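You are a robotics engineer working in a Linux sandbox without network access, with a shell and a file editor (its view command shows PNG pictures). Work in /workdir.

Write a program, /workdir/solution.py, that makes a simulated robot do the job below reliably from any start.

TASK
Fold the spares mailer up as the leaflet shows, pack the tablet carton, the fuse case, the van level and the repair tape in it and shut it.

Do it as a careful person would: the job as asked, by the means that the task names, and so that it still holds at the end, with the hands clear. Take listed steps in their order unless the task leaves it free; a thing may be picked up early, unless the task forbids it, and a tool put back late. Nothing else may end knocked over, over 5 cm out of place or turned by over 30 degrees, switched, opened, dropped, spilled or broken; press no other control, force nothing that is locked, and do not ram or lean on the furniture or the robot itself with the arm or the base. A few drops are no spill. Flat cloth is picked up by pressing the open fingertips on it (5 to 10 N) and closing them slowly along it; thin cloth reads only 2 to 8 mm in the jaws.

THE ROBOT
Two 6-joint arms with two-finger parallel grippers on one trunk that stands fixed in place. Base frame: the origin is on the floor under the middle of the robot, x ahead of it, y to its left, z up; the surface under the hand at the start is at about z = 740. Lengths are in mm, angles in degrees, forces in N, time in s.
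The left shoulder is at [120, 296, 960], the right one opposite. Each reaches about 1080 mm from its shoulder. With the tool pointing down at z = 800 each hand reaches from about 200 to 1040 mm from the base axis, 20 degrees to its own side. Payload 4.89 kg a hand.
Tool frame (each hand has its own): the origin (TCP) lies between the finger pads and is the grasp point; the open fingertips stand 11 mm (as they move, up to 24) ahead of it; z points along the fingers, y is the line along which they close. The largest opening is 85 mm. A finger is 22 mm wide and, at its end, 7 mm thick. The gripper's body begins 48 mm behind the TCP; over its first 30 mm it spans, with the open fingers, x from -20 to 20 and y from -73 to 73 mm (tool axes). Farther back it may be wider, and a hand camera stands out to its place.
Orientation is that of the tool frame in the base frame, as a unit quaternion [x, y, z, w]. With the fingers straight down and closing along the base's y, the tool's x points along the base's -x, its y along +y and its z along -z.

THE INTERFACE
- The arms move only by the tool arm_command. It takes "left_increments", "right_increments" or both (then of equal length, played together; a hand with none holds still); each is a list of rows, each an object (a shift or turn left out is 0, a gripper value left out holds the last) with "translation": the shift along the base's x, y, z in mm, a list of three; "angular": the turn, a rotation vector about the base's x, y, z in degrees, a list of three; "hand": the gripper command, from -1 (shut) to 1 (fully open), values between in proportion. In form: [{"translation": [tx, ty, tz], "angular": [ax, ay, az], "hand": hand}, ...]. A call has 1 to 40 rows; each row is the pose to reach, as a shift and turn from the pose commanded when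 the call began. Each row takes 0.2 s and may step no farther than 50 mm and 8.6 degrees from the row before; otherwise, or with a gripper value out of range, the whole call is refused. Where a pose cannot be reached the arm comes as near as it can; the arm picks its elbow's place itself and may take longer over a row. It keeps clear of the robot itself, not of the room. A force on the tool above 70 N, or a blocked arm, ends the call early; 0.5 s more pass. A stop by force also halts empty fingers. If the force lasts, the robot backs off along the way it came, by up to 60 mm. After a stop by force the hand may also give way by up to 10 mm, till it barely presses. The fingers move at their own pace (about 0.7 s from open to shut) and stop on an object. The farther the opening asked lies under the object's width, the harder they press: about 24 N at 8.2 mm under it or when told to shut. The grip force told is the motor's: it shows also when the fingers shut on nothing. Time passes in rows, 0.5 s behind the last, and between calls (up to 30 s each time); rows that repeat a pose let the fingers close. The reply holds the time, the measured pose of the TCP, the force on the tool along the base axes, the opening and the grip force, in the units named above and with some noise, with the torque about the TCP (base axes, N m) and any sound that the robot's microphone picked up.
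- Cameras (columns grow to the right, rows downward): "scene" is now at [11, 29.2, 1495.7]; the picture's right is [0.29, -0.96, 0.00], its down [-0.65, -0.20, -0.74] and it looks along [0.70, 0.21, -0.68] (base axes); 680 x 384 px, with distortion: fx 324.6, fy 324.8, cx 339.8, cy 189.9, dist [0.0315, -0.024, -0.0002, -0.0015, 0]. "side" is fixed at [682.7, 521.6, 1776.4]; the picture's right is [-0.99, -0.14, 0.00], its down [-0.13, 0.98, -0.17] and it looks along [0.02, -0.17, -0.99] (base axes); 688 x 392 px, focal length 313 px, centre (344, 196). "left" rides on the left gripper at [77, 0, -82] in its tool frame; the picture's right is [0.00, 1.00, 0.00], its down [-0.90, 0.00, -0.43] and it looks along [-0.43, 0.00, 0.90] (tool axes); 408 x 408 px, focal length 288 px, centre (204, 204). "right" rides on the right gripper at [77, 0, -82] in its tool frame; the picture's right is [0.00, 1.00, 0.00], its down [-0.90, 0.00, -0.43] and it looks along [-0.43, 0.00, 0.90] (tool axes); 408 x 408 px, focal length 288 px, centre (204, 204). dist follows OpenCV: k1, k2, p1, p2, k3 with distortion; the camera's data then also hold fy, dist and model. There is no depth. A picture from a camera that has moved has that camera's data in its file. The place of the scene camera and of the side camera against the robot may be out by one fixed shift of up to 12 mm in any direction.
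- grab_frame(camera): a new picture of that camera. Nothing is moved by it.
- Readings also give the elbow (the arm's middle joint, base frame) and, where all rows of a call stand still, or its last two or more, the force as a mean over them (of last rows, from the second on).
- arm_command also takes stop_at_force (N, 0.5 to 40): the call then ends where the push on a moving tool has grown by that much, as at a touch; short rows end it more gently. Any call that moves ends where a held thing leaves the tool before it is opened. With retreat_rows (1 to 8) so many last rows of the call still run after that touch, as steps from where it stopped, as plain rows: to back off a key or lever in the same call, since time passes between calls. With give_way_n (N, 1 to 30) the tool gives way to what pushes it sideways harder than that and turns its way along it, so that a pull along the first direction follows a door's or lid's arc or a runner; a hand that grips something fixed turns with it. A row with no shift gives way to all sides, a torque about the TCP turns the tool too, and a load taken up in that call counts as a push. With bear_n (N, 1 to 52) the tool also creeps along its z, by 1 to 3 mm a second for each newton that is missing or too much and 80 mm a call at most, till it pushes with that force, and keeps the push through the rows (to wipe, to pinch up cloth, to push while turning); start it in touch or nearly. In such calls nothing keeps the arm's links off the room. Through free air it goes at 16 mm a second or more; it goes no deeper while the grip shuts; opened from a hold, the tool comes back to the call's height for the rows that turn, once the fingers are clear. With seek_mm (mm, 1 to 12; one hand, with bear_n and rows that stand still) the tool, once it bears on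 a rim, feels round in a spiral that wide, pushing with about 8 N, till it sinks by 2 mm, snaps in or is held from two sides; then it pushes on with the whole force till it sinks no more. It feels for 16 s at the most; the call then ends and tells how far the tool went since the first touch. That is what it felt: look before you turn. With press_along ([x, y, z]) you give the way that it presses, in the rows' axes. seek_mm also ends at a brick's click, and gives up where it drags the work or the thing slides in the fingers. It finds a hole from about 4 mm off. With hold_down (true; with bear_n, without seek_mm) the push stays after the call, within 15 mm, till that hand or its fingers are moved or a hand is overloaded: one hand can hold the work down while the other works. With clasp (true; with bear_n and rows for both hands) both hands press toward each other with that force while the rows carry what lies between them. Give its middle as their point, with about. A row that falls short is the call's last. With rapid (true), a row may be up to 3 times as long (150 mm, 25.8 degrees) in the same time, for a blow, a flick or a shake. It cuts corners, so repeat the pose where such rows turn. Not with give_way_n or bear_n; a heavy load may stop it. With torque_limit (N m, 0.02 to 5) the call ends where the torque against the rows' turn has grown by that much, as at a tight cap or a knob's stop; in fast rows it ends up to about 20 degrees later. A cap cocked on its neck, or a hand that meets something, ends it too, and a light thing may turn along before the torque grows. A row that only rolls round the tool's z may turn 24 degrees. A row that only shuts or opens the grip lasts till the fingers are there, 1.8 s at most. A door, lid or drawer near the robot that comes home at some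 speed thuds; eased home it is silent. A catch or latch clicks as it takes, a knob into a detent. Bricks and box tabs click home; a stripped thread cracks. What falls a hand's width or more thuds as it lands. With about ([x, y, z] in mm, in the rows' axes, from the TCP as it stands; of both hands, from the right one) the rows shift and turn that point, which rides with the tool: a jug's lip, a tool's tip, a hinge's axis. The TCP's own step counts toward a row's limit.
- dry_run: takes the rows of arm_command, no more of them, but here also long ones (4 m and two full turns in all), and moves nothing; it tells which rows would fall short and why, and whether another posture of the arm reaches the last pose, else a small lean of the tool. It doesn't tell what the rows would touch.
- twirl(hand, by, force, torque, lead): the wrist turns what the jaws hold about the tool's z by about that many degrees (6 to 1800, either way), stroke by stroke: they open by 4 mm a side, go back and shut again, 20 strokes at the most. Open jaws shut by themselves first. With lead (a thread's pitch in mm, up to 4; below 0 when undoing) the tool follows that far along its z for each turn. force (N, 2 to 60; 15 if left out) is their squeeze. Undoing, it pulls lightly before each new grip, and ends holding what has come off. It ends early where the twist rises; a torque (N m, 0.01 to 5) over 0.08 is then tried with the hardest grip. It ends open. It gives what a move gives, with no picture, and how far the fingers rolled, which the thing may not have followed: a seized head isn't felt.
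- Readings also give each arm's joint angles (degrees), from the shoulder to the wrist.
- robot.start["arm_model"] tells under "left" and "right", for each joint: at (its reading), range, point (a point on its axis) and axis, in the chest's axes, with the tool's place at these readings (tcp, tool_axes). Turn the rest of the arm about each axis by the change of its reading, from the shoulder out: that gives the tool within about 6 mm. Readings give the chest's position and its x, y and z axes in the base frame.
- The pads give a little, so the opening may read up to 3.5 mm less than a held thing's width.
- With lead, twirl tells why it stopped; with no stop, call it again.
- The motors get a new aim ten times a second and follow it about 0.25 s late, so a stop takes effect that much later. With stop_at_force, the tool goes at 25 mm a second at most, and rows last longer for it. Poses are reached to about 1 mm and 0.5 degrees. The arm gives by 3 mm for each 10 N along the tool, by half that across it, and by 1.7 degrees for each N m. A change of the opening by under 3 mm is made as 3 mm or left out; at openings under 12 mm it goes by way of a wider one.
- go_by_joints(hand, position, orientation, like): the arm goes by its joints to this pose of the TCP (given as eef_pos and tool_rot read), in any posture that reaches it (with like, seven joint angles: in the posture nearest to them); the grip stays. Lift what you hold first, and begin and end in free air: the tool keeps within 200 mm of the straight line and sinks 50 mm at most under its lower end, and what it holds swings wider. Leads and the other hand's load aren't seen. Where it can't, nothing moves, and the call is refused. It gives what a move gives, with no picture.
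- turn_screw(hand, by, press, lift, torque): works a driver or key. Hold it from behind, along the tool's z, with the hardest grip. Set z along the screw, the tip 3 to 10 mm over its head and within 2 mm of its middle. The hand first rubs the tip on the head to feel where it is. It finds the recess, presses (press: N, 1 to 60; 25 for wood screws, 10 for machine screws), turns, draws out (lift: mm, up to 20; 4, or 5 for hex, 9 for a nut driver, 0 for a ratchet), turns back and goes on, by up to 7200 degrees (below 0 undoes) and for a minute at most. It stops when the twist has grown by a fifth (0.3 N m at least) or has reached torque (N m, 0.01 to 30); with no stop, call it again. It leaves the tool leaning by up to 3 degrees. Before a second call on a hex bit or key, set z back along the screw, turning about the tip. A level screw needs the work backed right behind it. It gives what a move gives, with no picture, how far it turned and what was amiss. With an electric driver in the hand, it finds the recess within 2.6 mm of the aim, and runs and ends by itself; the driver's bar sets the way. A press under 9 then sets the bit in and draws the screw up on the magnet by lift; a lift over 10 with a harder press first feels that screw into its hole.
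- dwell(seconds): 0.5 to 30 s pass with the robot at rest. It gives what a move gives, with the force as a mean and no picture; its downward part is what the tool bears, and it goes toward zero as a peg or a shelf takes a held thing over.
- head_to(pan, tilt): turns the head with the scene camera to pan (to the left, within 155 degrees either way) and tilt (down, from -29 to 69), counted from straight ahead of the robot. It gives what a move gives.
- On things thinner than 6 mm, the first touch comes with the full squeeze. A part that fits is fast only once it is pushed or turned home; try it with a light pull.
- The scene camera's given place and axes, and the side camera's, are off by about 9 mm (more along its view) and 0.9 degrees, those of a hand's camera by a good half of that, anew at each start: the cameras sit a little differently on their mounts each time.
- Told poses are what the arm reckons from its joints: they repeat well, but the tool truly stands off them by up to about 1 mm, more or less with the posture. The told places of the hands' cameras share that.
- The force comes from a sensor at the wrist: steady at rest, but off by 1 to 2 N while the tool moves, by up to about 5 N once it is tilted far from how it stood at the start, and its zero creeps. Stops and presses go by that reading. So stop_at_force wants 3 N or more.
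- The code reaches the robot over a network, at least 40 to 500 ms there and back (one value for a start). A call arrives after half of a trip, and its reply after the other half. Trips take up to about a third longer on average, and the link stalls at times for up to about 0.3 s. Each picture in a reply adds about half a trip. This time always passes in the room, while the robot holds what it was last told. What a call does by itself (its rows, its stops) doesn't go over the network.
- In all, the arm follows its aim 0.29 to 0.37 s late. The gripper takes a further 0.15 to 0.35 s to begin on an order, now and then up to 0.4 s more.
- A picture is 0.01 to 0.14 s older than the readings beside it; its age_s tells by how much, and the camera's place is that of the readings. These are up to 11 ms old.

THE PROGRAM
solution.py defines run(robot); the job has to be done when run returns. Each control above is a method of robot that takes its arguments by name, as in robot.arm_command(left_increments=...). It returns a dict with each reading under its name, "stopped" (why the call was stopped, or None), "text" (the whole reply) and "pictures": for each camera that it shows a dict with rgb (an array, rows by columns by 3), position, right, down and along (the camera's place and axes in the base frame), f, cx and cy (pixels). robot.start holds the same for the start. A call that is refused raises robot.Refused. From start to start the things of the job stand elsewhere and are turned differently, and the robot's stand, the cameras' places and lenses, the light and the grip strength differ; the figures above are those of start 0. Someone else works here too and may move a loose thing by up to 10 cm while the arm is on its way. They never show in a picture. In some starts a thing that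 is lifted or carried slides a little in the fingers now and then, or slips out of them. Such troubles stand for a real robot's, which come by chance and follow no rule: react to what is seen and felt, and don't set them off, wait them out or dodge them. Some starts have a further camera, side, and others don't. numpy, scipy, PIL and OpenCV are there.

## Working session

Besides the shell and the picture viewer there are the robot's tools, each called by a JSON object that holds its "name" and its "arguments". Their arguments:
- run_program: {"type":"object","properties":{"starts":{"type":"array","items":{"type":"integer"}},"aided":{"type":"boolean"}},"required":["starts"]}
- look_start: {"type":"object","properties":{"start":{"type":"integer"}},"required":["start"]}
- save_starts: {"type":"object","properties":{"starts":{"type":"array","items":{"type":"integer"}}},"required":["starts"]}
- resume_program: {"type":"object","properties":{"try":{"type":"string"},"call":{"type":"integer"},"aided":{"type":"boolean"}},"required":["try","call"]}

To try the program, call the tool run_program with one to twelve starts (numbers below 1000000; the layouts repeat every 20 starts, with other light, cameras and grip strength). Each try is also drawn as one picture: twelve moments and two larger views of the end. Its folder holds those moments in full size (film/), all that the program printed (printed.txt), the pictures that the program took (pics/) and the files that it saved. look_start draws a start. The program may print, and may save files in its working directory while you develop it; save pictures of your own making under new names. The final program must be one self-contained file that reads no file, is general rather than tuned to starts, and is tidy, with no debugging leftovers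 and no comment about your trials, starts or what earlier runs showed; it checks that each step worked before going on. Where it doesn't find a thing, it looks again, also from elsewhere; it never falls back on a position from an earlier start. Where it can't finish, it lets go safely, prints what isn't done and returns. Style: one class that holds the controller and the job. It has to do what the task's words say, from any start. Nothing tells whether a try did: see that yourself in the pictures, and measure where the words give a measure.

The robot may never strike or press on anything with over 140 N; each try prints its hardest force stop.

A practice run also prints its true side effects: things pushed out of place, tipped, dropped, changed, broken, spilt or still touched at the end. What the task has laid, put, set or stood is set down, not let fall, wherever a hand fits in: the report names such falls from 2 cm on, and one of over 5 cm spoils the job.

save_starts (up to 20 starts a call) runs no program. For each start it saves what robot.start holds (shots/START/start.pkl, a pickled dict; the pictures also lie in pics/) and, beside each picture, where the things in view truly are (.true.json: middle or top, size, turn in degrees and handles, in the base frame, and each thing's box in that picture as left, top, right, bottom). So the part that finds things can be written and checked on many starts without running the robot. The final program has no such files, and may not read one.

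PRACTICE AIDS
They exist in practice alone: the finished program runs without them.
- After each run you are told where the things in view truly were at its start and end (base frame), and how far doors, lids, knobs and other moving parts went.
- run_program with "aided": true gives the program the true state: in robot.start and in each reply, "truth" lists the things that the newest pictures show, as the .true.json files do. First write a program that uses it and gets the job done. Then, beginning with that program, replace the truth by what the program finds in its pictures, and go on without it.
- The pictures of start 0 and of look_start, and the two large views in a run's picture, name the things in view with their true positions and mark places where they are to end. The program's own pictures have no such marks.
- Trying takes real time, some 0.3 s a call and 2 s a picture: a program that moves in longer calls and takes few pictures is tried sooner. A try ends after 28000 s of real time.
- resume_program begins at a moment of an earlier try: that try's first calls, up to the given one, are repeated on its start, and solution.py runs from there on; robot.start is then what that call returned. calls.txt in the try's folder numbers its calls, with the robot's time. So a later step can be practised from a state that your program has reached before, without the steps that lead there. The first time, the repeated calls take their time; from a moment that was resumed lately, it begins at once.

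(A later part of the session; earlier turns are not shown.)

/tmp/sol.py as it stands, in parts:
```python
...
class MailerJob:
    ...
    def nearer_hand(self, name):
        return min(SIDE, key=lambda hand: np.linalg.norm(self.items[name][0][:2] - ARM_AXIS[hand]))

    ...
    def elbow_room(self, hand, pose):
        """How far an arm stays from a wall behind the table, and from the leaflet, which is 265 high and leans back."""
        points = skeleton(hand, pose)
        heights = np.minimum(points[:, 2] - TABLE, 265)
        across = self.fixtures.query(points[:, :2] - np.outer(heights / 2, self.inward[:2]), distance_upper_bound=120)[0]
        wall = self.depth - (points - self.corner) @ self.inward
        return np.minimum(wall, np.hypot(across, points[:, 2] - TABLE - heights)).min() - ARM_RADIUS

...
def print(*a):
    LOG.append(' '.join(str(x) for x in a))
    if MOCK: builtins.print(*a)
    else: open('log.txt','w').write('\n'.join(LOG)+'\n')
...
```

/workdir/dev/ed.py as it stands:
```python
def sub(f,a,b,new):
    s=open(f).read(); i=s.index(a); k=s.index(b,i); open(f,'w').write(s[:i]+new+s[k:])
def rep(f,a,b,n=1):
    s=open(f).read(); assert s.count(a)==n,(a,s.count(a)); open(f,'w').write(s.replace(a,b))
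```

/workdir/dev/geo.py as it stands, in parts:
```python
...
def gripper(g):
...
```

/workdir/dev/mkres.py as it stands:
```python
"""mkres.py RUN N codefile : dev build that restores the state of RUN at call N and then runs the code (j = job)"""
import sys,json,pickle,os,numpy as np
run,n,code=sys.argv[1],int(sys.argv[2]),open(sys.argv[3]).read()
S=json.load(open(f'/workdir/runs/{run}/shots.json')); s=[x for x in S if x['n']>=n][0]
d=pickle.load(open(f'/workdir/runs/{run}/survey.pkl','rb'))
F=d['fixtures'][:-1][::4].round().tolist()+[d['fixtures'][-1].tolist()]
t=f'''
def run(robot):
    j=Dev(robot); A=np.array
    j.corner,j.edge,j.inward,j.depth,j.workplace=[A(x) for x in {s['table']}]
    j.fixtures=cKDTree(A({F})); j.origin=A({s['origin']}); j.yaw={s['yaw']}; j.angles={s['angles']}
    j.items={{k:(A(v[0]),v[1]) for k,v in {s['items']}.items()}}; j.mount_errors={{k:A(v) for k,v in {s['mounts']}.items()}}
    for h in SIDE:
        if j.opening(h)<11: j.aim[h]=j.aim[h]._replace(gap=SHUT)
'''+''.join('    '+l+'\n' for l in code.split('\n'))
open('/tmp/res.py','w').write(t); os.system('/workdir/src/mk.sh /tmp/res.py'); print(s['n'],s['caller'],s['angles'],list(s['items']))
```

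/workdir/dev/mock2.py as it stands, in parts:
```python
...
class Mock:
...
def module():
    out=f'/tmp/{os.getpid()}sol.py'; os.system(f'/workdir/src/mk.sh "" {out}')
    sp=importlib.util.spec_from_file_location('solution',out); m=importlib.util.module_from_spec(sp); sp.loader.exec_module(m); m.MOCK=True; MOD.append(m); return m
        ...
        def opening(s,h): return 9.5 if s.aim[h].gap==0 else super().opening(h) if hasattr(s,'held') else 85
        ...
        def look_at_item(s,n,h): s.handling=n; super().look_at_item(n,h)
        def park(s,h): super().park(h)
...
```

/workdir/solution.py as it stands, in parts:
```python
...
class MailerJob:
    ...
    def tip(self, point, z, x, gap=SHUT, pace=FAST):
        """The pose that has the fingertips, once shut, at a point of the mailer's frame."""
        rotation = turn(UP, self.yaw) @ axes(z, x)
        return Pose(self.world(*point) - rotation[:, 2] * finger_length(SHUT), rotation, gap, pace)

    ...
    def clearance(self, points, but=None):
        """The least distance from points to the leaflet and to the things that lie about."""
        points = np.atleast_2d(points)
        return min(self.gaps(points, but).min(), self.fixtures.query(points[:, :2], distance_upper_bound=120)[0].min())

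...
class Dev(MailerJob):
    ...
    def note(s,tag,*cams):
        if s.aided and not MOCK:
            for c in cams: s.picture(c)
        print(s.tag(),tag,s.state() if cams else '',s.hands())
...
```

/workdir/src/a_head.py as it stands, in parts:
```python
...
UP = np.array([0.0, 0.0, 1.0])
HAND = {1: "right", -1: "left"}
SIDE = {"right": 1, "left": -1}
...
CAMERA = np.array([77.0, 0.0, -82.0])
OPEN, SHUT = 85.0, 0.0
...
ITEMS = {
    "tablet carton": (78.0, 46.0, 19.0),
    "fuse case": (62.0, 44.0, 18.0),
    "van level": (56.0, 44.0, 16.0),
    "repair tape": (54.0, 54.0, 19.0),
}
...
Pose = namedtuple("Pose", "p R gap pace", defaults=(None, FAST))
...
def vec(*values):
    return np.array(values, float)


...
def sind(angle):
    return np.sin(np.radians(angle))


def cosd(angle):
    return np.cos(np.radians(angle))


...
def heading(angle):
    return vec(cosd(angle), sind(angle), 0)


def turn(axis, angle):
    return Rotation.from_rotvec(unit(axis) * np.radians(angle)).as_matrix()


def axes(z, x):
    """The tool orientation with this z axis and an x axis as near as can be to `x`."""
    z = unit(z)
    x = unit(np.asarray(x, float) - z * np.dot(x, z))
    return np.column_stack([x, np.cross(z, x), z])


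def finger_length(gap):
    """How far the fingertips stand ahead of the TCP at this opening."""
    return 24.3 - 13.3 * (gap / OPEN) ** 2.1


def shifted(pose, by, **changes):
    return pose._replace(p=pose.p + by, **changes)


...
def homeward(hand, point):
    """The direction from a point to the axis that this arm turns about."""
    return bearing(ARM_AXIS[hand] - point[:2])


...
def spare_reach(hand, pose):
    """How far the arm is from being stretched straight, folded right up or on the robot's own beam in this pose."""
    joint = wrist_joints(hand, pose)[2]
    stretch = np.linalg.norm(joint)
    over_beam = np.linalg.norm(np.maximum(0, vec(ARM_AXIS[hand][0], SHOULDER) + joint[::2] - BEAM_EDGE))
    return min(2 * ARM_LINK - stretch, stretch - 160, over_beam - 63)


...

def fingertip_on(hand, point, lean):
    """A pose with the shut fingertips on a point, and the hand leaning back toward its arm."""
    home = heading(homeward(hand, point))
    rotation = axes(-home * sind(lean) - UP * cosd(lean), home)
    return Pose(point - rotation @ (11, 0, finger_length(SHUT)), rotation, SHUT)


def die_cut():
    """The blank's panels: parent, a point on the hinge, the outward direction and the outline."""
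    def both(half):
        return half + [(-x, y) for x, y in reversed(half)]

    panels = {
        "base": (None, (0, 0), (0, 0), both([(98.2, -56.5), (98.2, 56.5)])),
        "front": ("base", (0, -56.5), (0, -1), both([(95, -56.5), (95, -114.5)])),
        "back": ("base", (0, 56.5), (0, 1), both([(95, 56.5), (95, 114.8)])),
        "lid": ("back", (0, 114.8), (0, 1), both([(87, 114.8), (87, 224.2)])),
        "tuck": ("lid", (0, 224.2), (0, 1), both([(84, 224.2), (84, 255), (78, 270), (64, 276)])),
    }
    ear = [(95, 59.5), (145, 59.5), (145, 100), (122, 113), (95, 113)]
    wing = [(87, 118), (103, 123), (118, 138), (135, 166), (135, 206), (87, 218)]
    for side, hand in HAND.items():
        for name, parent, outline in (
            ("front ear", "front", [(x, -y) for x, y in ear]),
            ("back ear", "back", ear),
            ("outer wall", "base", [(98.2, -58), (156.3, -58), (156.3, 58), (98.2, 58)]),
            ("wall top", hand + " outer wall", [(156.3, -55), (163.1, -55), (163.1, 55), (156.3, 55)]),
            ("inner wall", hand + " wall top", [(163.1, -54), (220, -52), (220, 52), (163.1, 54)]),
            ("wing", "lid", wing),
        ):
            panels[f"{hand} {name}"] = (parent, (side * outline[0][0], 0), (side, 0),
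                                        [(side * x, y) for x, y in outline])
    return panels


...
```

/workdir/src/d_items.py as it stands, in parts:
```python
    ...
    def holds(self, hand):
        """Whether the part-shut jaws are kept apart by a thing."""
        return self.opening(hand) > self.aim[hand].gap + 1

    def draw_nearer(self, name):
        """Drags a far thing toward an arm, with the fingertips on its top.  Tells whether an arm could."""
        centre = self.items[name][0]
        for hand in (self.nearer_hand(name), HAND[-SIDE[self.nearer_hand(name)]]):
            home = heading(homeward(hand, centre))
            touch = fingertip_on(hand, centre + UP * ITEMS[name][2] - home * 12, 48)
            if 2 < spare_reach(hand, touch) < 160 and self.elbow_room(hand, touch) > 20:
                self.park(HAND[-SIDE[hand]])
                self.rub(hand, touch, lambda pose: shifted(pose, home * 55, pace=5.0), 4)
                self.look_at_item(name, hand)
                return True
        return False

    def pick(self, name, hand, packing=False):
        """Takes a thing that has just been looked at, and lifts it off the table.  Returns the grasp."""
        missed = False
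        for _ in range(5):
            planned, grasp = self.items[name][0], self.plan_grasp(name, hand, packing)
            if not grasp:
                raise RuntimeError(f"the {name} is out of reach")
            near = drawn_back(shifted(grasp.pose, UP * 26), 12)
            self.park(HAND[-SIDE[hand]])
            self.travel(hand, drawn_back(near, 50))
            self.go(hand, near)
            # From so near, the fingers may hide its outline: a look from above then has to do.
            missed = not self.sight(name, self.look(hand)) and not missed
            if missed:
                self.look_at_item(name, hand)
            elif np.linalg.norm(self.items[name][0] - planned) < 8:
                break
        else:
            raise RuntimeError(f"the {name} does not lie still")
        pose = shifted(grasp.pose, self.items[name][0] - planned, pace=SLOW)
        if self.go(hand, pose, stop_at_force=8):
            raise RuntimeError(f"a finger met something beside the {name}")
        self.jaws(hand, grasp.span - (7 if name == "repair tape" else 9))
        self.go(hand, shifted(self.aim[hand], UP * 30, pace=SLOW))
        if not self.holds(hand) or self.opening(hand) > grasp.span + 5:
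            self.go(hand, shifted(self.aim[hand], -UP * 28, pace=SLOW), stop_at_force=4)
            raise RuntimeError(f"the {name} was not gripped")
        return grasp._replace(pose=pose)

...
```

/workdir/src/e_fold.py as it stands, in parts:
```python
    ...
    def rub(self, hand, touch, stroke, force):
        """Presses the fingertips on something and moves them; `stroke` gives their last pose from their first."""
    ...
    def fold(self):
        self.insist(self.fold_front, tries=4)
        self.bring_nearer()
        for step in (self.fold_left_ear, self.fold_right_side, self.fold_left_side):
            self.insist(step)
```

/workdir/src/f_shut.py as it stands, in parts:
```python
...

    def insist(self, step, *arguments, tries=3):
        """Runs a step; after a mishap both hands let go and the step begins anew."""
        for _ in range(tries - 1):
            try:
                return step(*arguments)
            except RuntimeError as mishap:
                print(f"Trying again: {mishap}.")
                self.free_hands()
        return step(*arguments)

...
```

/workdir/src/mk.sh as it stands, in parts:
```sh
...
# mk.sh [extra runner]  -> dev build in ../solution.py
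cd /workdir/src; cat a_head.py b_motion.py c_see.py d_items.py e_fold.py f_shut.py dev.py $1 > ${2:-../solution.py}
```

View /tmp/m.png

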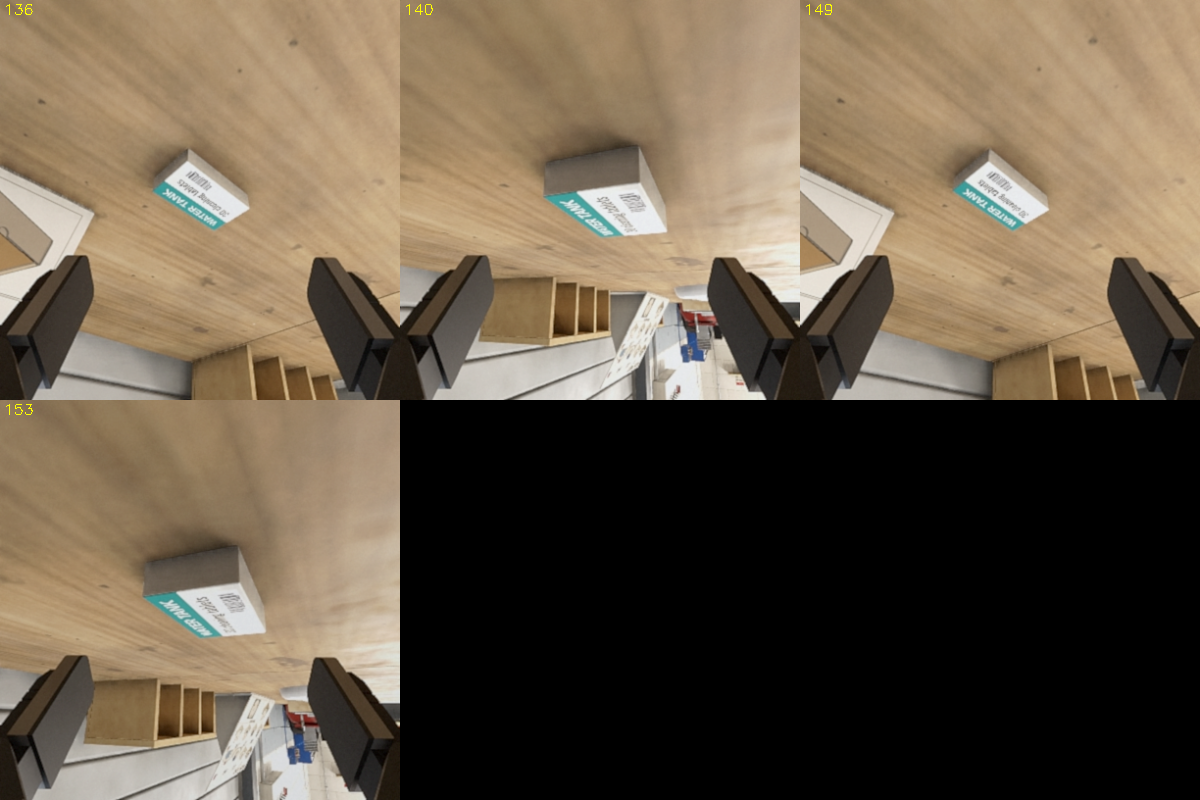

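```bash
cd /workdir/src; PYTHONPATH=../dev python3 - <<'E'
from ed import *
sub('a_head.py','def fingertip_on','def die_cut','''def fingertip_on(hand, point, lean, roll=0.0):
    """A pose with the shut fingertips on a point and the hand leaning back toward its arm, camera down unless rolled."""
    home = heading(homeward(hand, point))
    rotation = axes(-home * sind(lean) - UP * cosd(lean), home) @ turn(UP, roll)
    corner = vec(11 * np.sign(cosd(roll)), -7 * np.sign(sind(roll)), finger_length(SHUT))
    return Pose(point - rotation @ corner, rotation, SHUT)


''')
sub('d_items.py','    def draw_nearer','    def pick(','''    def draw_nearer(self, name):
        """Drags a far thing toward an arm, with the fingertips on its top.  Tells whether an arm could."""
        (centre, yaw), (length, width, height) = self.items[name], ITEMS[name]
        nearer = self.nearer_hand(name)
        # The hand reaches farthest when it lies low, for which its camera has to be on top.
        for hand, (lean, roll) in product((nearer, HAND[-SIDE[nearer]]), ((48, 0), (66, 160))):
            home = homeward(hand, centre)
            rim = width / 2 if length == width else 0.5 / max(abs(cosd(home - yaw)) / length, abs(sind(home - yaw)) / width)
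            touch = fingertip_on(hand, centre + UP * height + heading(home) * (rim - 14), lean, roll)
            if 2 < spare_reach(hand, touch) < 160 and self.elbow_room(hand, touch) > 20:
                self.park(HAND[-SIDE[hand]])
                self.rub(hand, touch, lambda pose: shifted(pose, heading(home) * 55, pace=5.0), 4)
                self.look_at_item(name, hand)
                return True
        return False

''')
rep('d_items.py','if not self.holds(hand) or self.opening(hand) > grasp.span + 5:','if not self.holds(hand) or (packing and self.opening(hand) > grasp.span + 5):')
rep('f_shut.py','def insist(self, step, *arguments, tries=3):','def insist(self, step, *arguments, tries=4):')
rep('e_fold.py','self.insist(self.fold_front, tries=4)','self.insist(self.fold_front)')
E
cd ../dev; cat > /tmp/k10.py <<'E'
import sys; sys.path.insert(0,'/workdir/dev')
from mock2 import *
m=module()
for roll in (0,160,-160):
  for lean in (48,60,66,72):
    R=[d for d in range(1000,1200) if m.spare_reach('left',m.fingertip_on('left',A(60+d,420,759),lean,roll))>2][-1]
    t=m.fingertip_on('left',A(60+R,420,759),lean,roll); G=gripper(0.)@t.R.T+t.p; k=G[:,2].argmin()
    far=G[np.linalg.norm(G-A(60+R,420,759),axis=1)>45]
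    print(roll,lean,R,'lowest',G[k].round(),'body lowest',far[:,2].min().round())
r=Mock(14,0); print(r.arm['left'].lim,r.arm['right'].lim)
E
python3 /tmp/k10.py
```

```text
0 48 1077 lowest [1137.  420.  759.] body lowest 768.0
0 60 1086 lowest [1020.  403.  741.] body lowest 741.0
0 66 1085 lowest [987. 403. 727.] body lowest 727.0
0 72 1080 lowest [987. 403. 711.] body lowest 711.0
160 48 1076 lowest [1136.  419.  759.] body lowest 778.0
160 60 1086 lowest [1146.  419.  759.] body lowest 769.0
160 66 1085 lowest [1145.  419.  759.] body lowest 761.0
160 72 1079 lowest [1023.  418.  749.] body lowest 749.0
-160 48 1076 lowest [1136.  421.  759.] body lowest 778.0
-160 60 1086 lowest [1146.  421.  759.] body lowest 769.0
-160 66 1085 lowest [1145.  421.  759.] body lowest 761.0
-160 72 1080 lowest [1024.  422.  749.] body lowest 749.0
[[-170.  170.]
 [ -95.  112.]
 [   2.  164.]
 [ -66.  273.]
 [-170.  170.]
 [-175.  175.]] [[-170.  170.]
 [ -95.  112.]
 [   2.  164.]
 [ -66.  273.]
 [-170.  170.]
 [-175.  175.]]
```

```bash
cd /workdir/src; PYTHONPATH=../dev python3 - <<'E'
from ed import *
sub('a_head.py','def fingertip_on','def die_cut','''def fingertip_on(hand, point, lean):
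    """A pose with the shut fingertips on a point, and the hand leaning back toward its arm."""
    home = heading(homeward(hand, point))
    rotation = axes(-home * sind(lean) - UP * cosd(lean), home)
    return Pose(point - rotation @ (11, 0, finger_length(SHUT)), rotation, SHUT)


''')
sub('d_items.py','    def draw_nearer','    def pick(','''    def draw_nearer(self, name):
        """Drags a far thing toward an arm, with the fingertips on its top.  Tells whether an arm could."""
        (centre, yaw), (length, width, height) = self.items[name], ITEMS[name]
        nearer = self.nearer_hand(name)
        for hand, (lean, outmost) in product((nearer, HAND[-SIDE[nearer]]), ((48, False), (48, True), (55, True))):
            home = heading(homeward(hand, centre))
            spot = home * 11
            if outmost and length != width:
                # Toward the nearest corner, but not so near to it that the thing would tip.
                spot = turn(UP, yaw) @ (np.sign(home @ turn(UP, yaw)) * vec(length / 2 - 4, width / 2 - 4, 0)) - home * 9
            touch = fingertip_on(hand, centre + UP * height + spot, lean)
            camera = [touch.p + touch.R @ CAMERA + home * along for along in (0, 35, 70)]
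            if 1 < spare_reach(hand, touch) < 160 and self.elbow_room(hand, touch) > 20 and self.clearance(camera, name) > 25:
                self.park(HAND[-SIDE[hand]])
                self.rub(hand, touch, lambda pose: shifted(pose, home * 55, pace=5.0), 4)
                self.look_at_item(name, hand)
                return True
        return False

''')
E
cd ../dev; cat > /tmp/c1.py <<'E'
print(j.items['fuse case'])
j.insist(j.set_aside,'fuse case')
j.note('done','scene')
E
python3 mkres.py 032_start114 173 /tmp/c1.py | cut -c1-200; grep -n "spot = home\|centre + UP \* ITEMS" ../src/d_items.py ../runs/032_start114/solution.py
```

```text
173 ['look', 'watch', '<genexpr>', 'look_at_item', 'set_aside', 'insist'] {'base': 0.0, 'front': 86.0, 'back': 0.0, 'lid': 0.0, 'tuck': 0.0, 'right front ear': 82.0, 'right back ear': 0.0, 'right oute
../src/d_items.py:46:            spot = home * 11
../runs/032_start114/solution.py:869:            touch = fingertip_on(hand, centre + UP * ITEMS[name][2] - home * 12, 48)
```

```bash
cd /workdir; wc -l src/*.py; cat src/a_head.py
```

```text
  350 src/a_head.py
  144 src/b_motion.py
  330 src/c_see.py
  246 src/d_items.py
   85 src/dev.py
  286 src/e_fold.py
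  148 src/f_shut.py
 1589 total
"""Folds a card mailer, packs four spares in it and shuts it, with two arms.

Lengths are in mm and angles in degrees.  The mailer's own frame lies on the table under the
middle of its base: x to the right, y toward the lid, z up.  `side` is +1 for its right and -1
for its left; at the place of work each hand serves its own side.

Every step checks itself and raises RuntimeError after a mishap; it is then begun anew.
"""
import re
from collections import namedtuple
from contextlib import suppress
from itertools import combinations, product

import cv2
import numpy as np
from scipy import ndimage, optimize
from scipy.spatial import cKDTree
from scipy.spatial.transform import Rotation

TABLE = 740.0
CARD = 3.0
UP = np.array([0.0, 0.0, 1.0])
HAND = {1: "right", -1: "left"}
SIDE = {"right": 1, "left": -1}
ARM_AXIS = {"left": np.array([60.0, 420.0]), "right": np.array([60.0, -420.0])}
SHOULDER, ARM_LINK, ARM_RADIUS = 960.0, 408.5, 45.0
# The x and z of the upper front edge of the beam that carries both arms.
BEAM_EDGE = np.array([170.0, 800.0])
PARKING = {"left": np.array([430.0, 620.0, 1030.0]), "right": np.array([420.0, -330.0, 1060.0])}
CAMERA = np.array([77.0, 0.0, -82.0])
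OPEN, SHUT = 85.0, 0.0
FAST, BRISK, SLOW = 46.0, 24.0, 10.0

# In the mailer's frame: where its front wall is taken, and the plane of its upright lid.
FRONT_GRIP = np.array([-35.0, -56.5, 2.5])
LID_PLANE = 57.5
# How steeply the hand comes in to take the flat front wall, and how far its shutting jaws shove the blank.
FRONT_PITCH, FRONT_SHOVE = 30.0, 17.0
# The mailer's heading at the place of work: its front wall faces the robot.
WORK_YAW = -90.0

# Things to pack: length, width and height.
ITEMS = {
    "tablet carton": (78.0, 46.0, 19.0),
    "fuse case": (62.0, 44.0, 18.0),
    "van level": (56.0, 44.0, 16.0),
    "repair tape": (54.0, 54.0, 19.0),
}

# Where each is set down in the mailer: two layers of two, clear of the lid's flaps.
STOWAGE = {
    "tablet carton": (-32.0, 6.0, CARD),
    "fuse case": (32.0, 7.0, CARD),
    "van level": (-32.0, 7.0, CARD + 19),
    "repair tape": (32.0, 7.0, CARD + 18),
}

# A pose of the TCP, with the opening of the jaws and the length of a row on the way there.
Pose = namedtuple("Pose", "p R gap pace", defaults=(None, FAST))
# A way to take a thing: how awkward it is, the hand's pose and the width between the pads.
Grasp = namedtuple("Grasp", "cost pose span")


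def vec(*values):
    return np.array(values, float)


def unit(v):
    return np.asarray(v, float) / np.linalg.norm(v)


def sind(angle):
    return np.sin(np.radians(angle))


def cosd(angle):
    return np.cos(np.radians(angle))


def wrap(angle, period=360.0):
    return (angle + period / 2) % period - period / 2


def bearing(v):
    return np.degrees(np.arctan2(v[1], v[0]))


def heading(angle):
    return vec(cosd(angle), sind(angle), 0)


def turn(axis, angle):
    return Rotation.from_rotvec(unit(axis) * np.radians(angle)).as_matrix()


def axes(z, x):
    """The tool orientation with this z axis and an x axis as near as can be to `x`."""
    z = unit(z)
    x = unit(np.asarray(x, float) - z * np.dot(x, z))
    return np.column_stack([x, np.cross(z, x), z])


def finger_length(gap):
    """How far the fingertips stand ahead of the TCP at this opening."""
    return 24.3 - 13.3 * (gap / OPEN) ** 2.1


def shifted(pose, by, **changes):
    return pose._replace(p=pose.p + by, **changes)


def drawn_back(pose, by, **changes):
    return shifted(pose, -pose.R[:, 2] * by, **changes)


def swung(pose, pivot, axis, angle, **changes):
    rotation = turn(axis, angle)
    return pose._replace(p=pivot + rotation @ (pose.p - pivot), R=rotation @ pose.R, **changes)


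def homeward(hand, point):
    """The direction from a point to the axis that this arm turns about."""
    return bearing(ARM_AXIS[hand] - point[:2])


def wrist_joints(hand, pose):
    """Where the three joints of the wrist are from the shoulder, the hand's own first."""
    wrist = pose.p - 242 * pose.R[:, 2] - vec(*ARM_AXIS[hand], SHOULDER)
    offset = np.degrees(np.arcsin(min(1, 127 / np.hypot(*wrist[:2]))))
    out = heading(bearing(wrist) - SIDE[hand] * offset)
    middle = wrist - 100 * unit(np.cross(pose.R[:, 2], np.cross(UP, out)))
    return wrist, middle, out * (middle @ out) + UP * middle[2]


def spare_reach(hand, pose):
    """How far the arm is from being stretched straight, folded right up or on the robot's own beam in this pose."""
    joint = wrist_joints(hand, pose)[2]
    stretch = np.linalg.norm(joint)
    over_beam = np.linalg.norm(np.maximum(0, vec(ARM_AXIS[hand][0], SHOULDER) + joint[::2] - BEAM_EDGE))
    return min(2 * ARM_LINK - stretch, stretch - 160, over_beam - 63)


def skeleton(hand, pose):
    """Points along the hand, its camera, the wrist and the forearm."""
    *joints, last = wrist_joints(hand, pose)
    elbow = last / 2 + axes(last, UP)[:, 0] * np.sqrt(max(0, ARM_LINK ** 2 - last @ last / 4))
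    chain = [pose.p + pose.R @ point for point in ((0, 0, -40), (55, 0, -90), (0, 0, -120))]
    chain += [vec(*ARM_AXIS[hand], SHOULDER) + joint for joint in (*joints, last, elbow)]
    return np.vstack([np.linspace(a, b, 8) for a, b in zip(chain, chain[1:])])


def overlook(point, height, azimuth):
    """A pose with the tool straight down and the hand's camera, from this direction, on a point of the table."""
    out = heading(azimuth)
    return Pose(point + UP * height + out * (0.477 * (height + 82) - 77), axes(-UP, out), OPEN)


def fingertip_on(hand, point, lean):
    """A pose with the shut fingertips on a point, and the hand leaning back toward its arm."""
    home = heading(homeward(hand, point))
    rotation = axes(-home * sind(lean) - UP * cosd(lean), home)
    return Pose(point - rotation @ (11, 0, finger_length(SHUT)), rotation, SHUT)


def die_cut():
    """The blank's panels: parent, a point on the hinge, the outward direction and the outline."""
    def both(half):
        return half + [(-x, y) for x, y in reversed(half)]

    panels = {
        "base": (None, (0, 0), (0, 0), both([(98.2, -56.5), (98.2, 56.5)])),
        "front": ("base", (0, -56.5), (0, -1), both([(95, -56.5), (95, -114.5)])),
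        "back": ("base", (0, 56.5), (0, 1), both([(95, 56.5), (95, 114.8)])),
        "lid": ("back", (0, 114.8), (0, 1), both([(87, 114.8), (87, 224.2)])),
        "tuck": ("lid", (0, 224.2), (0, 1), both([(84, 224.2), (84, 255), (78, 270), (64, 276)])),
    }
    ear = [(95, 59.5), (145, 59.5), (145, 100), (122, 113), (95, 113)]
    wing = [(87, 118), (103, 123), (118, 138), (135, 166), (135, 206), (87, 218)]
    for side, hand in HAND.items():
        for name, parent, outline in (
            ("front ear", "front", [(x, -y) for x, y in ear]),
            ("back ear", "back", ear),
            ("outer wall", "base", [(98.2, -58), (156.3, -58), (156.3, 58), (98.2, 58)]),
            ("wall top", hand + " outer wall", [(156.3, -55), (163.1, -55), (163.1, 55), (156.3, 55)]),
            ("inner wall", hand + " wall top", [(163.1, -54), (220, -52), (220, 52), (163.1, 54)]),
            ("wing", "lid", wing),
        ):
            panels[f"{hand} {name}"] = (parent, (side * outline[0][0], 0), (side, 0),
                                        [(side * x, y) for x, y in outline])
    return panels


PANELS = die_cut()


def folded(angles):
    """Where each panel is when the creases stand at these angles: a rotation and a shift."""
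    frames = {"base": (np.eye(3), np.zeros(3))}
    for name, (parent, hinge, out, _) in list(PANELS.items())[1:]:
        bend, pivot = turn(np.cross((*out, 0), UP), angles[name]), vec(*hinge, CARD / 2)
        rotation, shift = frames[parent]
        frames[name] = (rotation @ bend, rotation @ (pivot - bend @ pivot) + shift)
    return frames


def edge_points(name):
    """Points along a panel's edges on both faces, with their directions.  The base has four slots, too."""
    corners = np.array(PANELS[name][3], float)
    lines = [(a, b, z, 7) for a, b in zip(corners, np.roll(corners, -1, 0)) for z in (0, CARD)]
    if name == "base":
        lines += [(vec(sx * x, sy * 19), vec(sx * x, sy * 41), CARD, 2) for sx, sy, x in product(HAND, HAND, (90, 94))]
    samples = [((*(a + (b - a) * t), z), (*unit(b - a), 0)) for a, b, z, step in lines
               for count in [max(1, round(np.linalg.norm(b - a) / step))] for t in (np.arange(count) + 0.5) / count]
    return np.array(samples).transpose(1, 0, 2)


EDGES = {name: edge_points(name) for name in PANELS}
BLANK = np.vstack([points[points[:, 2] == 0][::3] for points, _ in EDGES.values()])


def swept(places):
    """Points on the flat blank's edges at each of these places and headings."""
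    return np.vstack([origin + BLANK @ turn(UP, yaw).T for origin, yaw in places])


def visible_edges(angles, eye):
    """The card's edges that can be seen from `eye`: points, directions and panels, in the mailer's frame."""
    frames = folded(angles)
    points = np.vstack([EDGES[name][0] @ R.T + p for name, (R, p) in frames.items()])
    directions = np.vstack([EDGES[name][1] @ R.T for name, (R, _) in frames.items()])
    owners = np.concatenate([[name] * len(EDGES[name][0]) for name in frames])
    shown = np.ones(len(points), bool)
    for name, (R, p) in frames.items():
        start, end = (points - p) @ R - UP * CARD / 2, (eye - p) @ R - UP * CARD / 2
        crossing = start + (end - start) * (start[:, 2] / (start[:, 2] - end[2] + 1e-9))[:, None]
        corners = np.array(PANELS[name][3])
        sides = np.roll(corners, -1, 0) - corners
        offsets = crossing[:, None, :2] - corners
        turns = sides[:, 0] * offsets[..., 1] - sides[:, 1] * offsets[..., 0]
        shown &= ~((start[:, 2] * end[2] < 0) & ((turns > 0).all(1) | (turns < 0).all(1)))
    return points[shown], directions[shown], owners[shown]


def project(shot, points):
    """Where points show in a picture: columns, rows and whether they lie inside it."""
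    view = (points - shot["position"]) @ np.array([shot["right"], shot["down"], shot["along"]]).T
    x, y = (np.clip(view[..., i] / np.maximum(view[..., 2], 1), -1.5, 1.5) for i in (0, 1))
    k1, k2, p1, p2, k3 = shot.get("dist", (0,) * 5)
    r2 = x * x + y * y
    gain = 1 + r2 * (k1 + r2 * (k2 + r2 * k3))
    x, y = x * gain + 2 * p1 * x * y + p2 * (r2 + 2 * x * x), y * gain + p1 * (r2 + 2 * y * y) + 2 * p2 * x * y
    u, v = shot["f"] * x + shot["cx"] - 0.5, shot.get("fy", shot["f"]) * y + shot["cy"] - 0.5
    rows, columns = shot["rgb"].shape[:2]
    return u.astype("f4"), v.astype("f4"), (u > 1) & (v > 1) & (u < columns - 2) & (v < rows - 2) & (r2 < 2)


def table_points(shot, pixels):
    """The points of the table top that show at these pixels of a hand's camera."""
    slopes = (pixels + 0.5 - (shot["cx"], shot["cy"])) / shot["f"]
    rays = slopes @ np.array([shot["right"], shot["down"]]) + shot["along"]
    return shot["position"] + rays * ((TABLE - shot["position"][2]) / rays[:, 2:])


def plan_view(shot, centre, radius, cell, height=0.0):
    """A picture laid out on a level grid: its points, their colours and which are in view."""
    steps = np.arange(-radius, radius, cell)
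    x, y = np.meshgrid(centre[0] + steps, centre[1] + steps, indexing="ij")
    points = np.dstack([x, y, np.full(x.shape, TABLE + height)])
    u, v, seen = project(shot, points)
    return points, cv2.remap(shot["rgb"], u, v, cv2.INTER_LINEAR).astype("f4"), seen


def remounted(shot, error):
    """A picture's data, put right for a shift and a turn of the camera on its mount."""
    frame = np.column_stack([shot["right"], shot["down"], shot["along"]])
    right, down, along = (frame @ Rotation.from_rotvec(error[3:], degrees=True).as_matrix()).T
    return {**shot, "position": shot["position"] + frame @ error[:3], "right": right, "down": down, "along": along}


def brownish(colours, seen):
    """Which pixels in view show wood or card, thin dark lines included."""
    if not seen.any():
        return seen
    soft = cv2.GaussianBlur(colours, (0, 0), 1) + 8
    warmth = np.log(soft[..., 0] / soft[..., 2])
    return seen & ~ndimage.binary_opening(warmth < 0.4 * np.percentile(warmth[seen], 75), iterations=3)


def edge_field(colours, seen, outlines=False):
    """For each pixel the strength and the doubled direction of the edge through it, on wood and card only.

    With `outlines`, their edges against other things count as well.
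    """
    logs = np.log(cv2.GaussianBlur(colours, (0, 0), 0.7) + 12)
    tint = cv2.GaussianBlur(logs[..., 1] - logs[..., 2], (0, 0), 1)
    field = sum((cv2.Sobel(layer, -1, 1, 0) + 1j * cv2.Sobel(layer, -1, 0, 1)) ** 2
                for layer in (logs.mean(2), 1.5 * tint))
    brown = brownish(colours, seen)
    inner = ndimage.binary_erosion(brown, iterations=3)
    usable = ndimage.binary_dilation(brown, iterations=3) if outlines else inner
    field = usable * field / (abs(field) + (4 * np.median(abs(field[inner])) if inner.any() else 0) + 1e-9)
    field = np.dstack([field.real, field.imag]).astype("f4")
    return (field - cv2.GaussianBlur(field, (0, 0), 12)) * usable[..., None]


def picture_edges(shot, outlines=False):
    return edge_field(shot["rgb"].astype("f4"), np.ones(shot["rgb"].shape[:2], bool), outlines)


def edge_match(shot, field, edges, origin, yaw):
    """How well each edge point agrees with the picture, with the mailer at this place."""
    u, v, _ = project(shot, origin + np.array([edges[0], edges[0] + edges[1]]) @ turn(UP, yaw).T)
    run = u[1] - u[0] + 1j * (v[1] - v[0])
    found = cv2.remap(field, u[:1], v[:1], cv2.INTER_LINEAR)[0]
    return -((found[:, 0] + 1j * found[:, 1]) * np.conj(run / (abs(run) + 1e-9)) ** 2).real


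def item_colours(name, colours, seen):
    """Which pixels may belong to a thing, and which have its telling colour, judged against the wood."""
    wood = brownish(colours, seen)
    if not wood.any():
        return wood, wood
    logs = np.log(cv2.GaussianBlur(colours, (0, 0), 0.8) + 8)
    logs -= np.median(logs[wood], axis=0)
    red, yellow, light = logs[..., 0] - logs[..., 1], logs[..., 1] - logs[..., 2], logs[..., 1]
    white = (np.hypot(red, yellow) > 0.2) & (red < 0) & (abs(yellow + 0.2) < 0.22) & (light > -0.6)
    body, key = {
        "tablet carton": (white, red < -0.38),
        "fuse case": (yellow < -0.42, yellow < -0.55),
        "van level": (yellow > 0.3, yellow > 0.5),
        "repair tape": (red > 0.25, red > 0.45),
    }[name]
    return body & seen, body & key & seen


class MailerJob:
    def __init__(self, robot):
        self.robot = robot
        self.readings = robot.start
        self.aim = {hand: Pose(*self.measured(hand), min(OPEN, self.opening(hand))) for hand in SIDE}
        self.mount_errors = {hand: np.zeros(6) for hand in SIDE}
        self.clicks = 0
        # The table: its near corner, the ways along and in from its front edge, its depth and what stands on it.
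        self.corner = self.edge = self.inward = self.depth = self.fixtures = self.workplace = None
        # The mailer: its place, its creases and the last picture it was found in.
        self.origin = self.yaw = self.view = None
        self.angles = dict.fromkeys(PANELS, 0.0)
        # The place and heading of each thing that is still to be packed.
        self.items = {}
```

```bash
cd /workdir; cat src/d_items.py
```

```text
    # ------------------------------------------------------------------ handling the things

    def crowding(self, name, hand, pose):
        """By how much the fingers, a low camera and the arm come too near to other things in this pose."""
        fingers = [pose.p + pose.R @ (x, way * (pose.gap / 2 + 7), z) for way in (-1, 1) for x, z in ((-8, 15), (8, 15), (8, -15))]
        camera = pose.p + pose.R @ CAMERA
        return (max(0, 16 - self.clearance(fingers, name)) + max(0, 40 - self.elbow_room(hand, pose))
                + max(0, min(35 - self.clearance(camera, name), TABLE + 50 - camera[2])))

    def plan_grasp(self, name, hand, packing=False):
        """The plainest grasp of a thing within the hand's reach, or None.

        For packing, the jaws span the thing's width and the hand leans, so that it will clear the lid.
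        """
        centre, yaw = self.items[name]
        length, width, height = ITEMS[name]
        home, is_round = homeward(hand, centre), length == width
        ways = (product((0, 2), (20, 14), (0,)) if packing else product(range(4), (0, 12, 22, 30, 37, 43), (0, 1)))
        grasps = []
        for (quarter, tilt, off_centre), skew in product(ways, (0, -10, 10, -20, 20, -30, 30)):
            along, span = (width, length) if quarter % 2 else (length, width)
            square = (home if is_round else yaw) + 90 * quarter
            gap = span if is_round else (span + 22 * abs(sind(skew))) / cosd(skew)
            if gap > 69 or abs(wrap(square + skew - home)) > 105 or (is_round and off_centre):
                continue
            out = heading(square + skew)
            rotation = axes(-out * sind(tilt) - UP * cosd(tilt), out)
            tips = centre + heading(square) * off_centre * (along / 2 - 17) + UP * max(height - 12, 4 + 11 * sind(tilt))
            pose = Pose(tips - rotation[:, 2] * finger_length(span), rotation, min(OPEN, gap + 26))
            if min(spare_reach(hand, shifted(pose, UP * rise)) for rise in (0, 40)) > 7:
                cost = (abs(tilt - 20 * packing) + (0.1 if is_round else 1.5) * abs(skew)
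                        + 6 * off_centre + 30 * (quarter % 2) + 8 * self.crowding(name, hand, pose))
                grasps.append(Grasp(cost, pose, span))
        return min(grasps, key=lambda grasp: grasp.cost, default=None)

    def holds(self, hand):
        """Whether the part-shut jaws are kept apart by a thing."""
        return self.opening(hand) > self.aim[hand].gap + 1

    def draw_nearer(self, name):
        """Drags a far thing toward an arm, with the fingertips on its top.  Tells whether an arm could."""
        (centre, yaw), (length, width, height) = self.items[name], ITEMS[name]
        nearer = self.nearer_hand(name)
        for hand, (lean, outmost) in product((nearer, HAND[-SIDE[nearer]]), ((48, False), (48, True), (55, True))):
            home = heading(homeward(hand, centre))
            spot = home * 11
            if outmost and length != width:
                # Toward the nearest corner, but not so near to it that the thing would tip.
                spot = turn(UP, yaw) @ (np.sign(home @ turn(UP, yaw)) * vec(length / 2 - 4, width / 2 - 4, 0)) - home * 9
            touch = fingertip_on(hand, centre + UP * height + spot, lean)
            camera = [touch.p + touch.R @ CAMERA + home * along for along in (0, 35, 70)]
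            if 1 < spare_reach(hand, touch) < 160 and self.elbow_room(hand, touch) > 20 and self.clearance(camera, name) > 25:
                self.park(HAND[-SIDE[hand]])
                self.rub(hand, touch, lambda pose: shifted(pose, home * 55, pace=5.0), 4)
                self.look_at_item(name, hand)
                return True
        return False

    def pick(self, name, hand, packing=False):
        """Takes a thing that has just been looked at, and lifts it off the table.  Returns the grasp."""
        missed = False
        for _ in range(5):
            planned, grasp = self.items[name][0], self.plan_grasp(name, hand, packing)
            if not grasp:
                raise RuntimeError(f"the {name} is out of reach")
            near = drawn_back(shifted(grasp.pose, UP * 26), 12)
            self.park(HAND[-SIDE[hand]])
            self.travel(hand, drawn_back(near, 50))
            self.go(hand, near)
            # From so near, the fingers may hide its outline: a look from above then has to do.
            missed = not self.sight(name, self.look(hand)) and not missed
            if missed:
                self.look_at_item(name, hand)
            elif np.linalg.norm(self.items[name][0] - planned) < 8:
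                break
        else:
            raise RuntimeError(f"the {name} does not lie still")
        pose = shifted(grasp.pose, self.items[name][0] - planned, pace=SLOW)
        if self.go(hand, pose, stop_at_force=8):
            raise RuntimeError(f"a finger met something beside the {name}")
        self.jaws(hand, grasp.span - (7 if name == "repair tape" else 9))
        self.go(hand, shifted(self.aim[hand], UP * 30, pace=SLOW))
        if not self.holds(hand) or (packing and self.opening(hand) > grasp.span + 5):
            self.go(hand, shifted(self.aim[hand], -UP * 28, pace=SLOW), stop_at_force=4)
            raise RuntimeError(f"the {name} was not gripped")
        return grasp._replace(pose=pose)

    def haul(self, hand, goal):
        """Carries a thing to a pose: as low as it is held, but over any card in the way, the arm over the leaflet."""
        start = self.aim[hand]
        card = self.world(0, 0, 0) + np.vstack(
            [EDGES[name][0] @ R.T + p for name, (R, p) in folded(self.angles).items()]) @ turn(UP, self.yaw).T
        near = cKDTree(np.linspace(start.p, goal.p, 30)[:, :2]).query(card[:, :2])[0] < 100
        height = max(start.p[2], goal.p[2], card[near, 2].max(initial=0) + 45)
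        for extra in range(0, 101, 20):
            way = [shifted(pose, UP * (height + extra - pose.p[2]), pace=35.0) for pose in (start, goal)]
            if min(self.elbow_room(hand, row) for row in self.rows(hand, way) if row.p[2] > height + extra - 1) > 25:
                break
        self.go(hand, *way, goal)

    def set_down(self, name, hand, goal, play, *way):
        """Lowers a thing along a way until it rests at `goal`, and lets go of it."""
        if not self.holds(hand):
            raise RuntimeError(f"the {name} slipped out")
        self.go(hand, *way, shifted(goal, UP * 5, pace=SLOW), shifted(goal, -UP * 9, pace=3.0), stop_at_force=4)
        if self.aim[hand].p[2] > goal.p[2] + 12:
            raise RuntimeError(f"something is in the way of the {name}")
        self.jaws(hand, self.opening(hand) + play)
        self.go(hand, shifted(self.aim[hand], UP * 30, pace=SLOW), drawn_back(shifted(self.aim[hand], UP * 45), 55, pace=FAST))

    def put_back(self, name, hand, grasp):
        """Returns a thing that is still in the hand to where it was taken from."""
        if self.holds(hand):
            home = grasp.pose._replace(gap=None)
            self.go(hand, shifted(self.aim[hand], UP * 20, pace=SLOW))
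            self.haul(hand, shifted(home, UP * 30))
            self.set_down(name, hand, home, 20)

    def work_ground(self):
        """Points of the table that the blank and the hands need at the place of work."""
        lanes = [(side * x, y, 0) for side in HAND for x in (190, 250, 310, 370) for y in (-50, 20, 90)]
        return self.workplace + np.vstack([BLANK, lanes]) @ turn(UP, WORK_YAW).T

    def within_reach(self, points, side, margin=0):
        """Which points the hand of this side reaches with ease, its arm passing wide of the mailer's lid."""
        out = points[..., :2] - ARM_AXIS[HAND[side]]
        lid = (self.workplace + heading(WORK_YAW + 90) * LID_PLANE)[:2] - ARM_AXIS[HAND[side]]
        reach = np.linalg.norm(out, axis=-1)
        passing = np.linalg.norm(lid - out * np.clip(out @ lid / reach ** 2, 0, 1)[..., None], axis=-1)
        aside = side * (points - self.workplace) @ heading(WORK_YAW)
        return np.min([reach - 425, 885 - reach, passing - 160, aside], axis=0) > margin

    def plan_move(self, name, hand):
        """Where this hand had best put a thing, to be out of the way and ready for packing: the cost and the spot."""
        grasp = self.plan_grasp(name, hand)
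        spots = np.array([(x, y, TABLE) for x in range(250, 900, 10) for y in range(-500, 700, 10)])
        room, off_route = (cKDTree(ground[:, :2]).query(spots[:, :2])[0] for ground in (
            np.vstack([self.work_ground(), swept([(self.origin, self.yaw)])]), swept(self.route())))
        apart, leaflet, inside = self.gaps(spots, name).min(0), self.fixtures.query(spots[:, :2])[0], self.inside_table(spots)
        # Until the blank has been fetched, the left side is kept for it.
        handy = np.any([self.within_reach(spots, side, 15) for side in (HAND if self.angles["front"] else (1,))], axis=0)
        usable = (room > 58) & (apart > 52) & (leaflet > 80) & (inside > 45)
        costs = (np.maximum(0, 90 - np.minimum(room, off_route)) + 4 * np.maximum(0, 58 - off_route) + 100 * ~handy
                 + 1.5 * np.maximum(0, 75 - apart) + np.maximum(0, 140 - leaflet) + np.maximum(0, 90 - inside)
                 + 0.05 * np.linalg.norm(spots - self.workplace, axis=1)
                 + 15 * (np.linalg.norm(spots[:, :2] - ARM_AXIS[HAND[-SIDE[hand]]], axis=1) < 900))
        for cost, spot in sorted(zip(costs[usable], spots[usable]), key=lambda option: option[0]) if grasp else ():
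            goal = self.placing(name, hand, grasp, spot)
            if spare_reach(hand, goal) > 30 and self.crowding(name, hand, goal) < 3:
                return grasp.cost + cost, hand, spot
        return np.inf, hand, None

    def placing(self, name, hand, grasp, spot):
        """The pose that sets a thing down on a spot, with the hand turned toward its arm."""
        centre = self.items[name][0]
        turned = swung(grasp.pose, centre, UP, homeward(hand, spot) - bearing(grasp.pose.R[:, 0]))
        return shifted(turned, spot - centre)

    def set_aside(self, name):
        """Moves a thing to a free spot, with the hand that does that best."""
        self.look_at_item(name, self.nearer_hand(name))
        for _ in range(6):
            cost, hand, spot = min(self.plan_move(name, hand) for hand in SIDE)
            if cost < 160 or not self.draw_nearer(name):
                break
        if spot is None:
            raise RuntimeError(f"there is no way to move the {name}")
        grasp = self.pick(name, hand)
        goal = self.placing(name, hand, grasp, spot)._replace(gap=None)
        try:
            self.haul(hand, shifted(goal, UP * 30))
            self.set_down(name, hand, goal, 20)
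        except RuntimeError:
            self.put_back(name, hand, grasp)
            raise
        self.items[name] = (spot, self.items[name][1] + bearing(goal.R[:, 0]) - bearing(grasp.pose.R[:, 0]))
        self.park(hand)

    def clear_way(self, way):
        """Sets aside what the blank would run into, on this way or at the place of work.  Tells whether it did."""
        gaps = [self.gaps(points)[1:].min(1) for points in (swept([(self.origin, self.yaw)]), swept(way), self.work_ground())]
        crowding = [name for name, now, passing, working in zip(self.items, *gaps) if passing < min(8, now - 3) or working < 18]
        for name in crowding:
            self.insist(self.set_aside, name)
        return bool(crowding)

    def side_of(self, name):
        return 1 if self.local(self.items[name][0])[0] > 0 else -1

    def handy(self, name):
        """Whether a thing lies where the hand of its side can take it for packing."""
        side = self.side_of(name)
        grasp = self.plan_grasp(name, HAND[side], packing=True)
        return self.within_reach(self.items[name][0], side) and grasp and grasp.cost < 150

    def bring_nearer(self):
        for name in sorted(self.items, key=lambda name: np.linalg.norm(self.items[name][0] - self.workplace)):
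            if not self.handy(name):
                self.insist(self.set_aside, name)

    def stow(self, name):
        """Puts a thing in its place in the mailer."""
        side = self.side_of(name)
        hand = HAND[side]
        self.park(HAND[-side])
        self.locate(side)
        if self.lies_in_mailer(name):
            return
        self.look_at_item(name, hand)
        if not self.handy(name):
            self.set_aside(name)
            raise RuntimeError(f"the {name} had to be moved first")
        if self.side_of(name) != side:
            raise RuntimeError(f"the {name} lies on the other side now")
        grasp = self.pick(name, hand, packing=True)
        centre = self.items[name][0]
        facing = swung(grasp.pose, centre, UP, self.yaw - 90 - bearing(grasp.pose.R[:, 0]), gap=None)
        try:
            if self.local(centre)[1] > 140:
                self.haul(hand, shifted(grasp.pose, self.world(side * 245, 140, 30) - centre, gap=None))
            self.haul(hand, shifted(facing, self.world(side * 245, -10, 30) - centre))
            centre = self.hold_of(name, hand, centre - facing.p)
            goal = facing._replace(p=self.world(*STOWAGE[name]) - centre)
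            above = shifted(goal, self.along(0, -14, 74 - STOWAGE[name][2]), pace=35.0)
            self.go(hand, shifted(self.aim[hand], UP * 44, pace=BRISK), above, above)
            self.set_down(name, hand, goal, 7, shifted(goal, UP * 25, pace=SLOW))
        except RuntimeError:
            self.put_back(name, hand, grasp)
            raise
        self.locate(side, self.top_view(side))
        if not self.lies_in_mailer(name):
            raise RuntimeError(f"the {name} does not show in the mailer")

    def hold_of(self, name, hand, expected):
        """Where the middle of a thing's underside is from the TCP, as it may have slid in the fingers."""
        shot = self.look(hand)
        middle = self.aim[hand].p + expected
        place = self.spot_item(shot, name, middle, 60, 0.6, middle[2] - TABLE)
        slid = np.zeros(3) if place is None else (place[0] - middle) * (1, 1, 0)
        return expected + slid * (np.linalg.norm(slid) > 5)

    def pack(self):
        for name in ITEMS:
            self.insist(self.stow, name, tries=6)
            del self.items[name]
```

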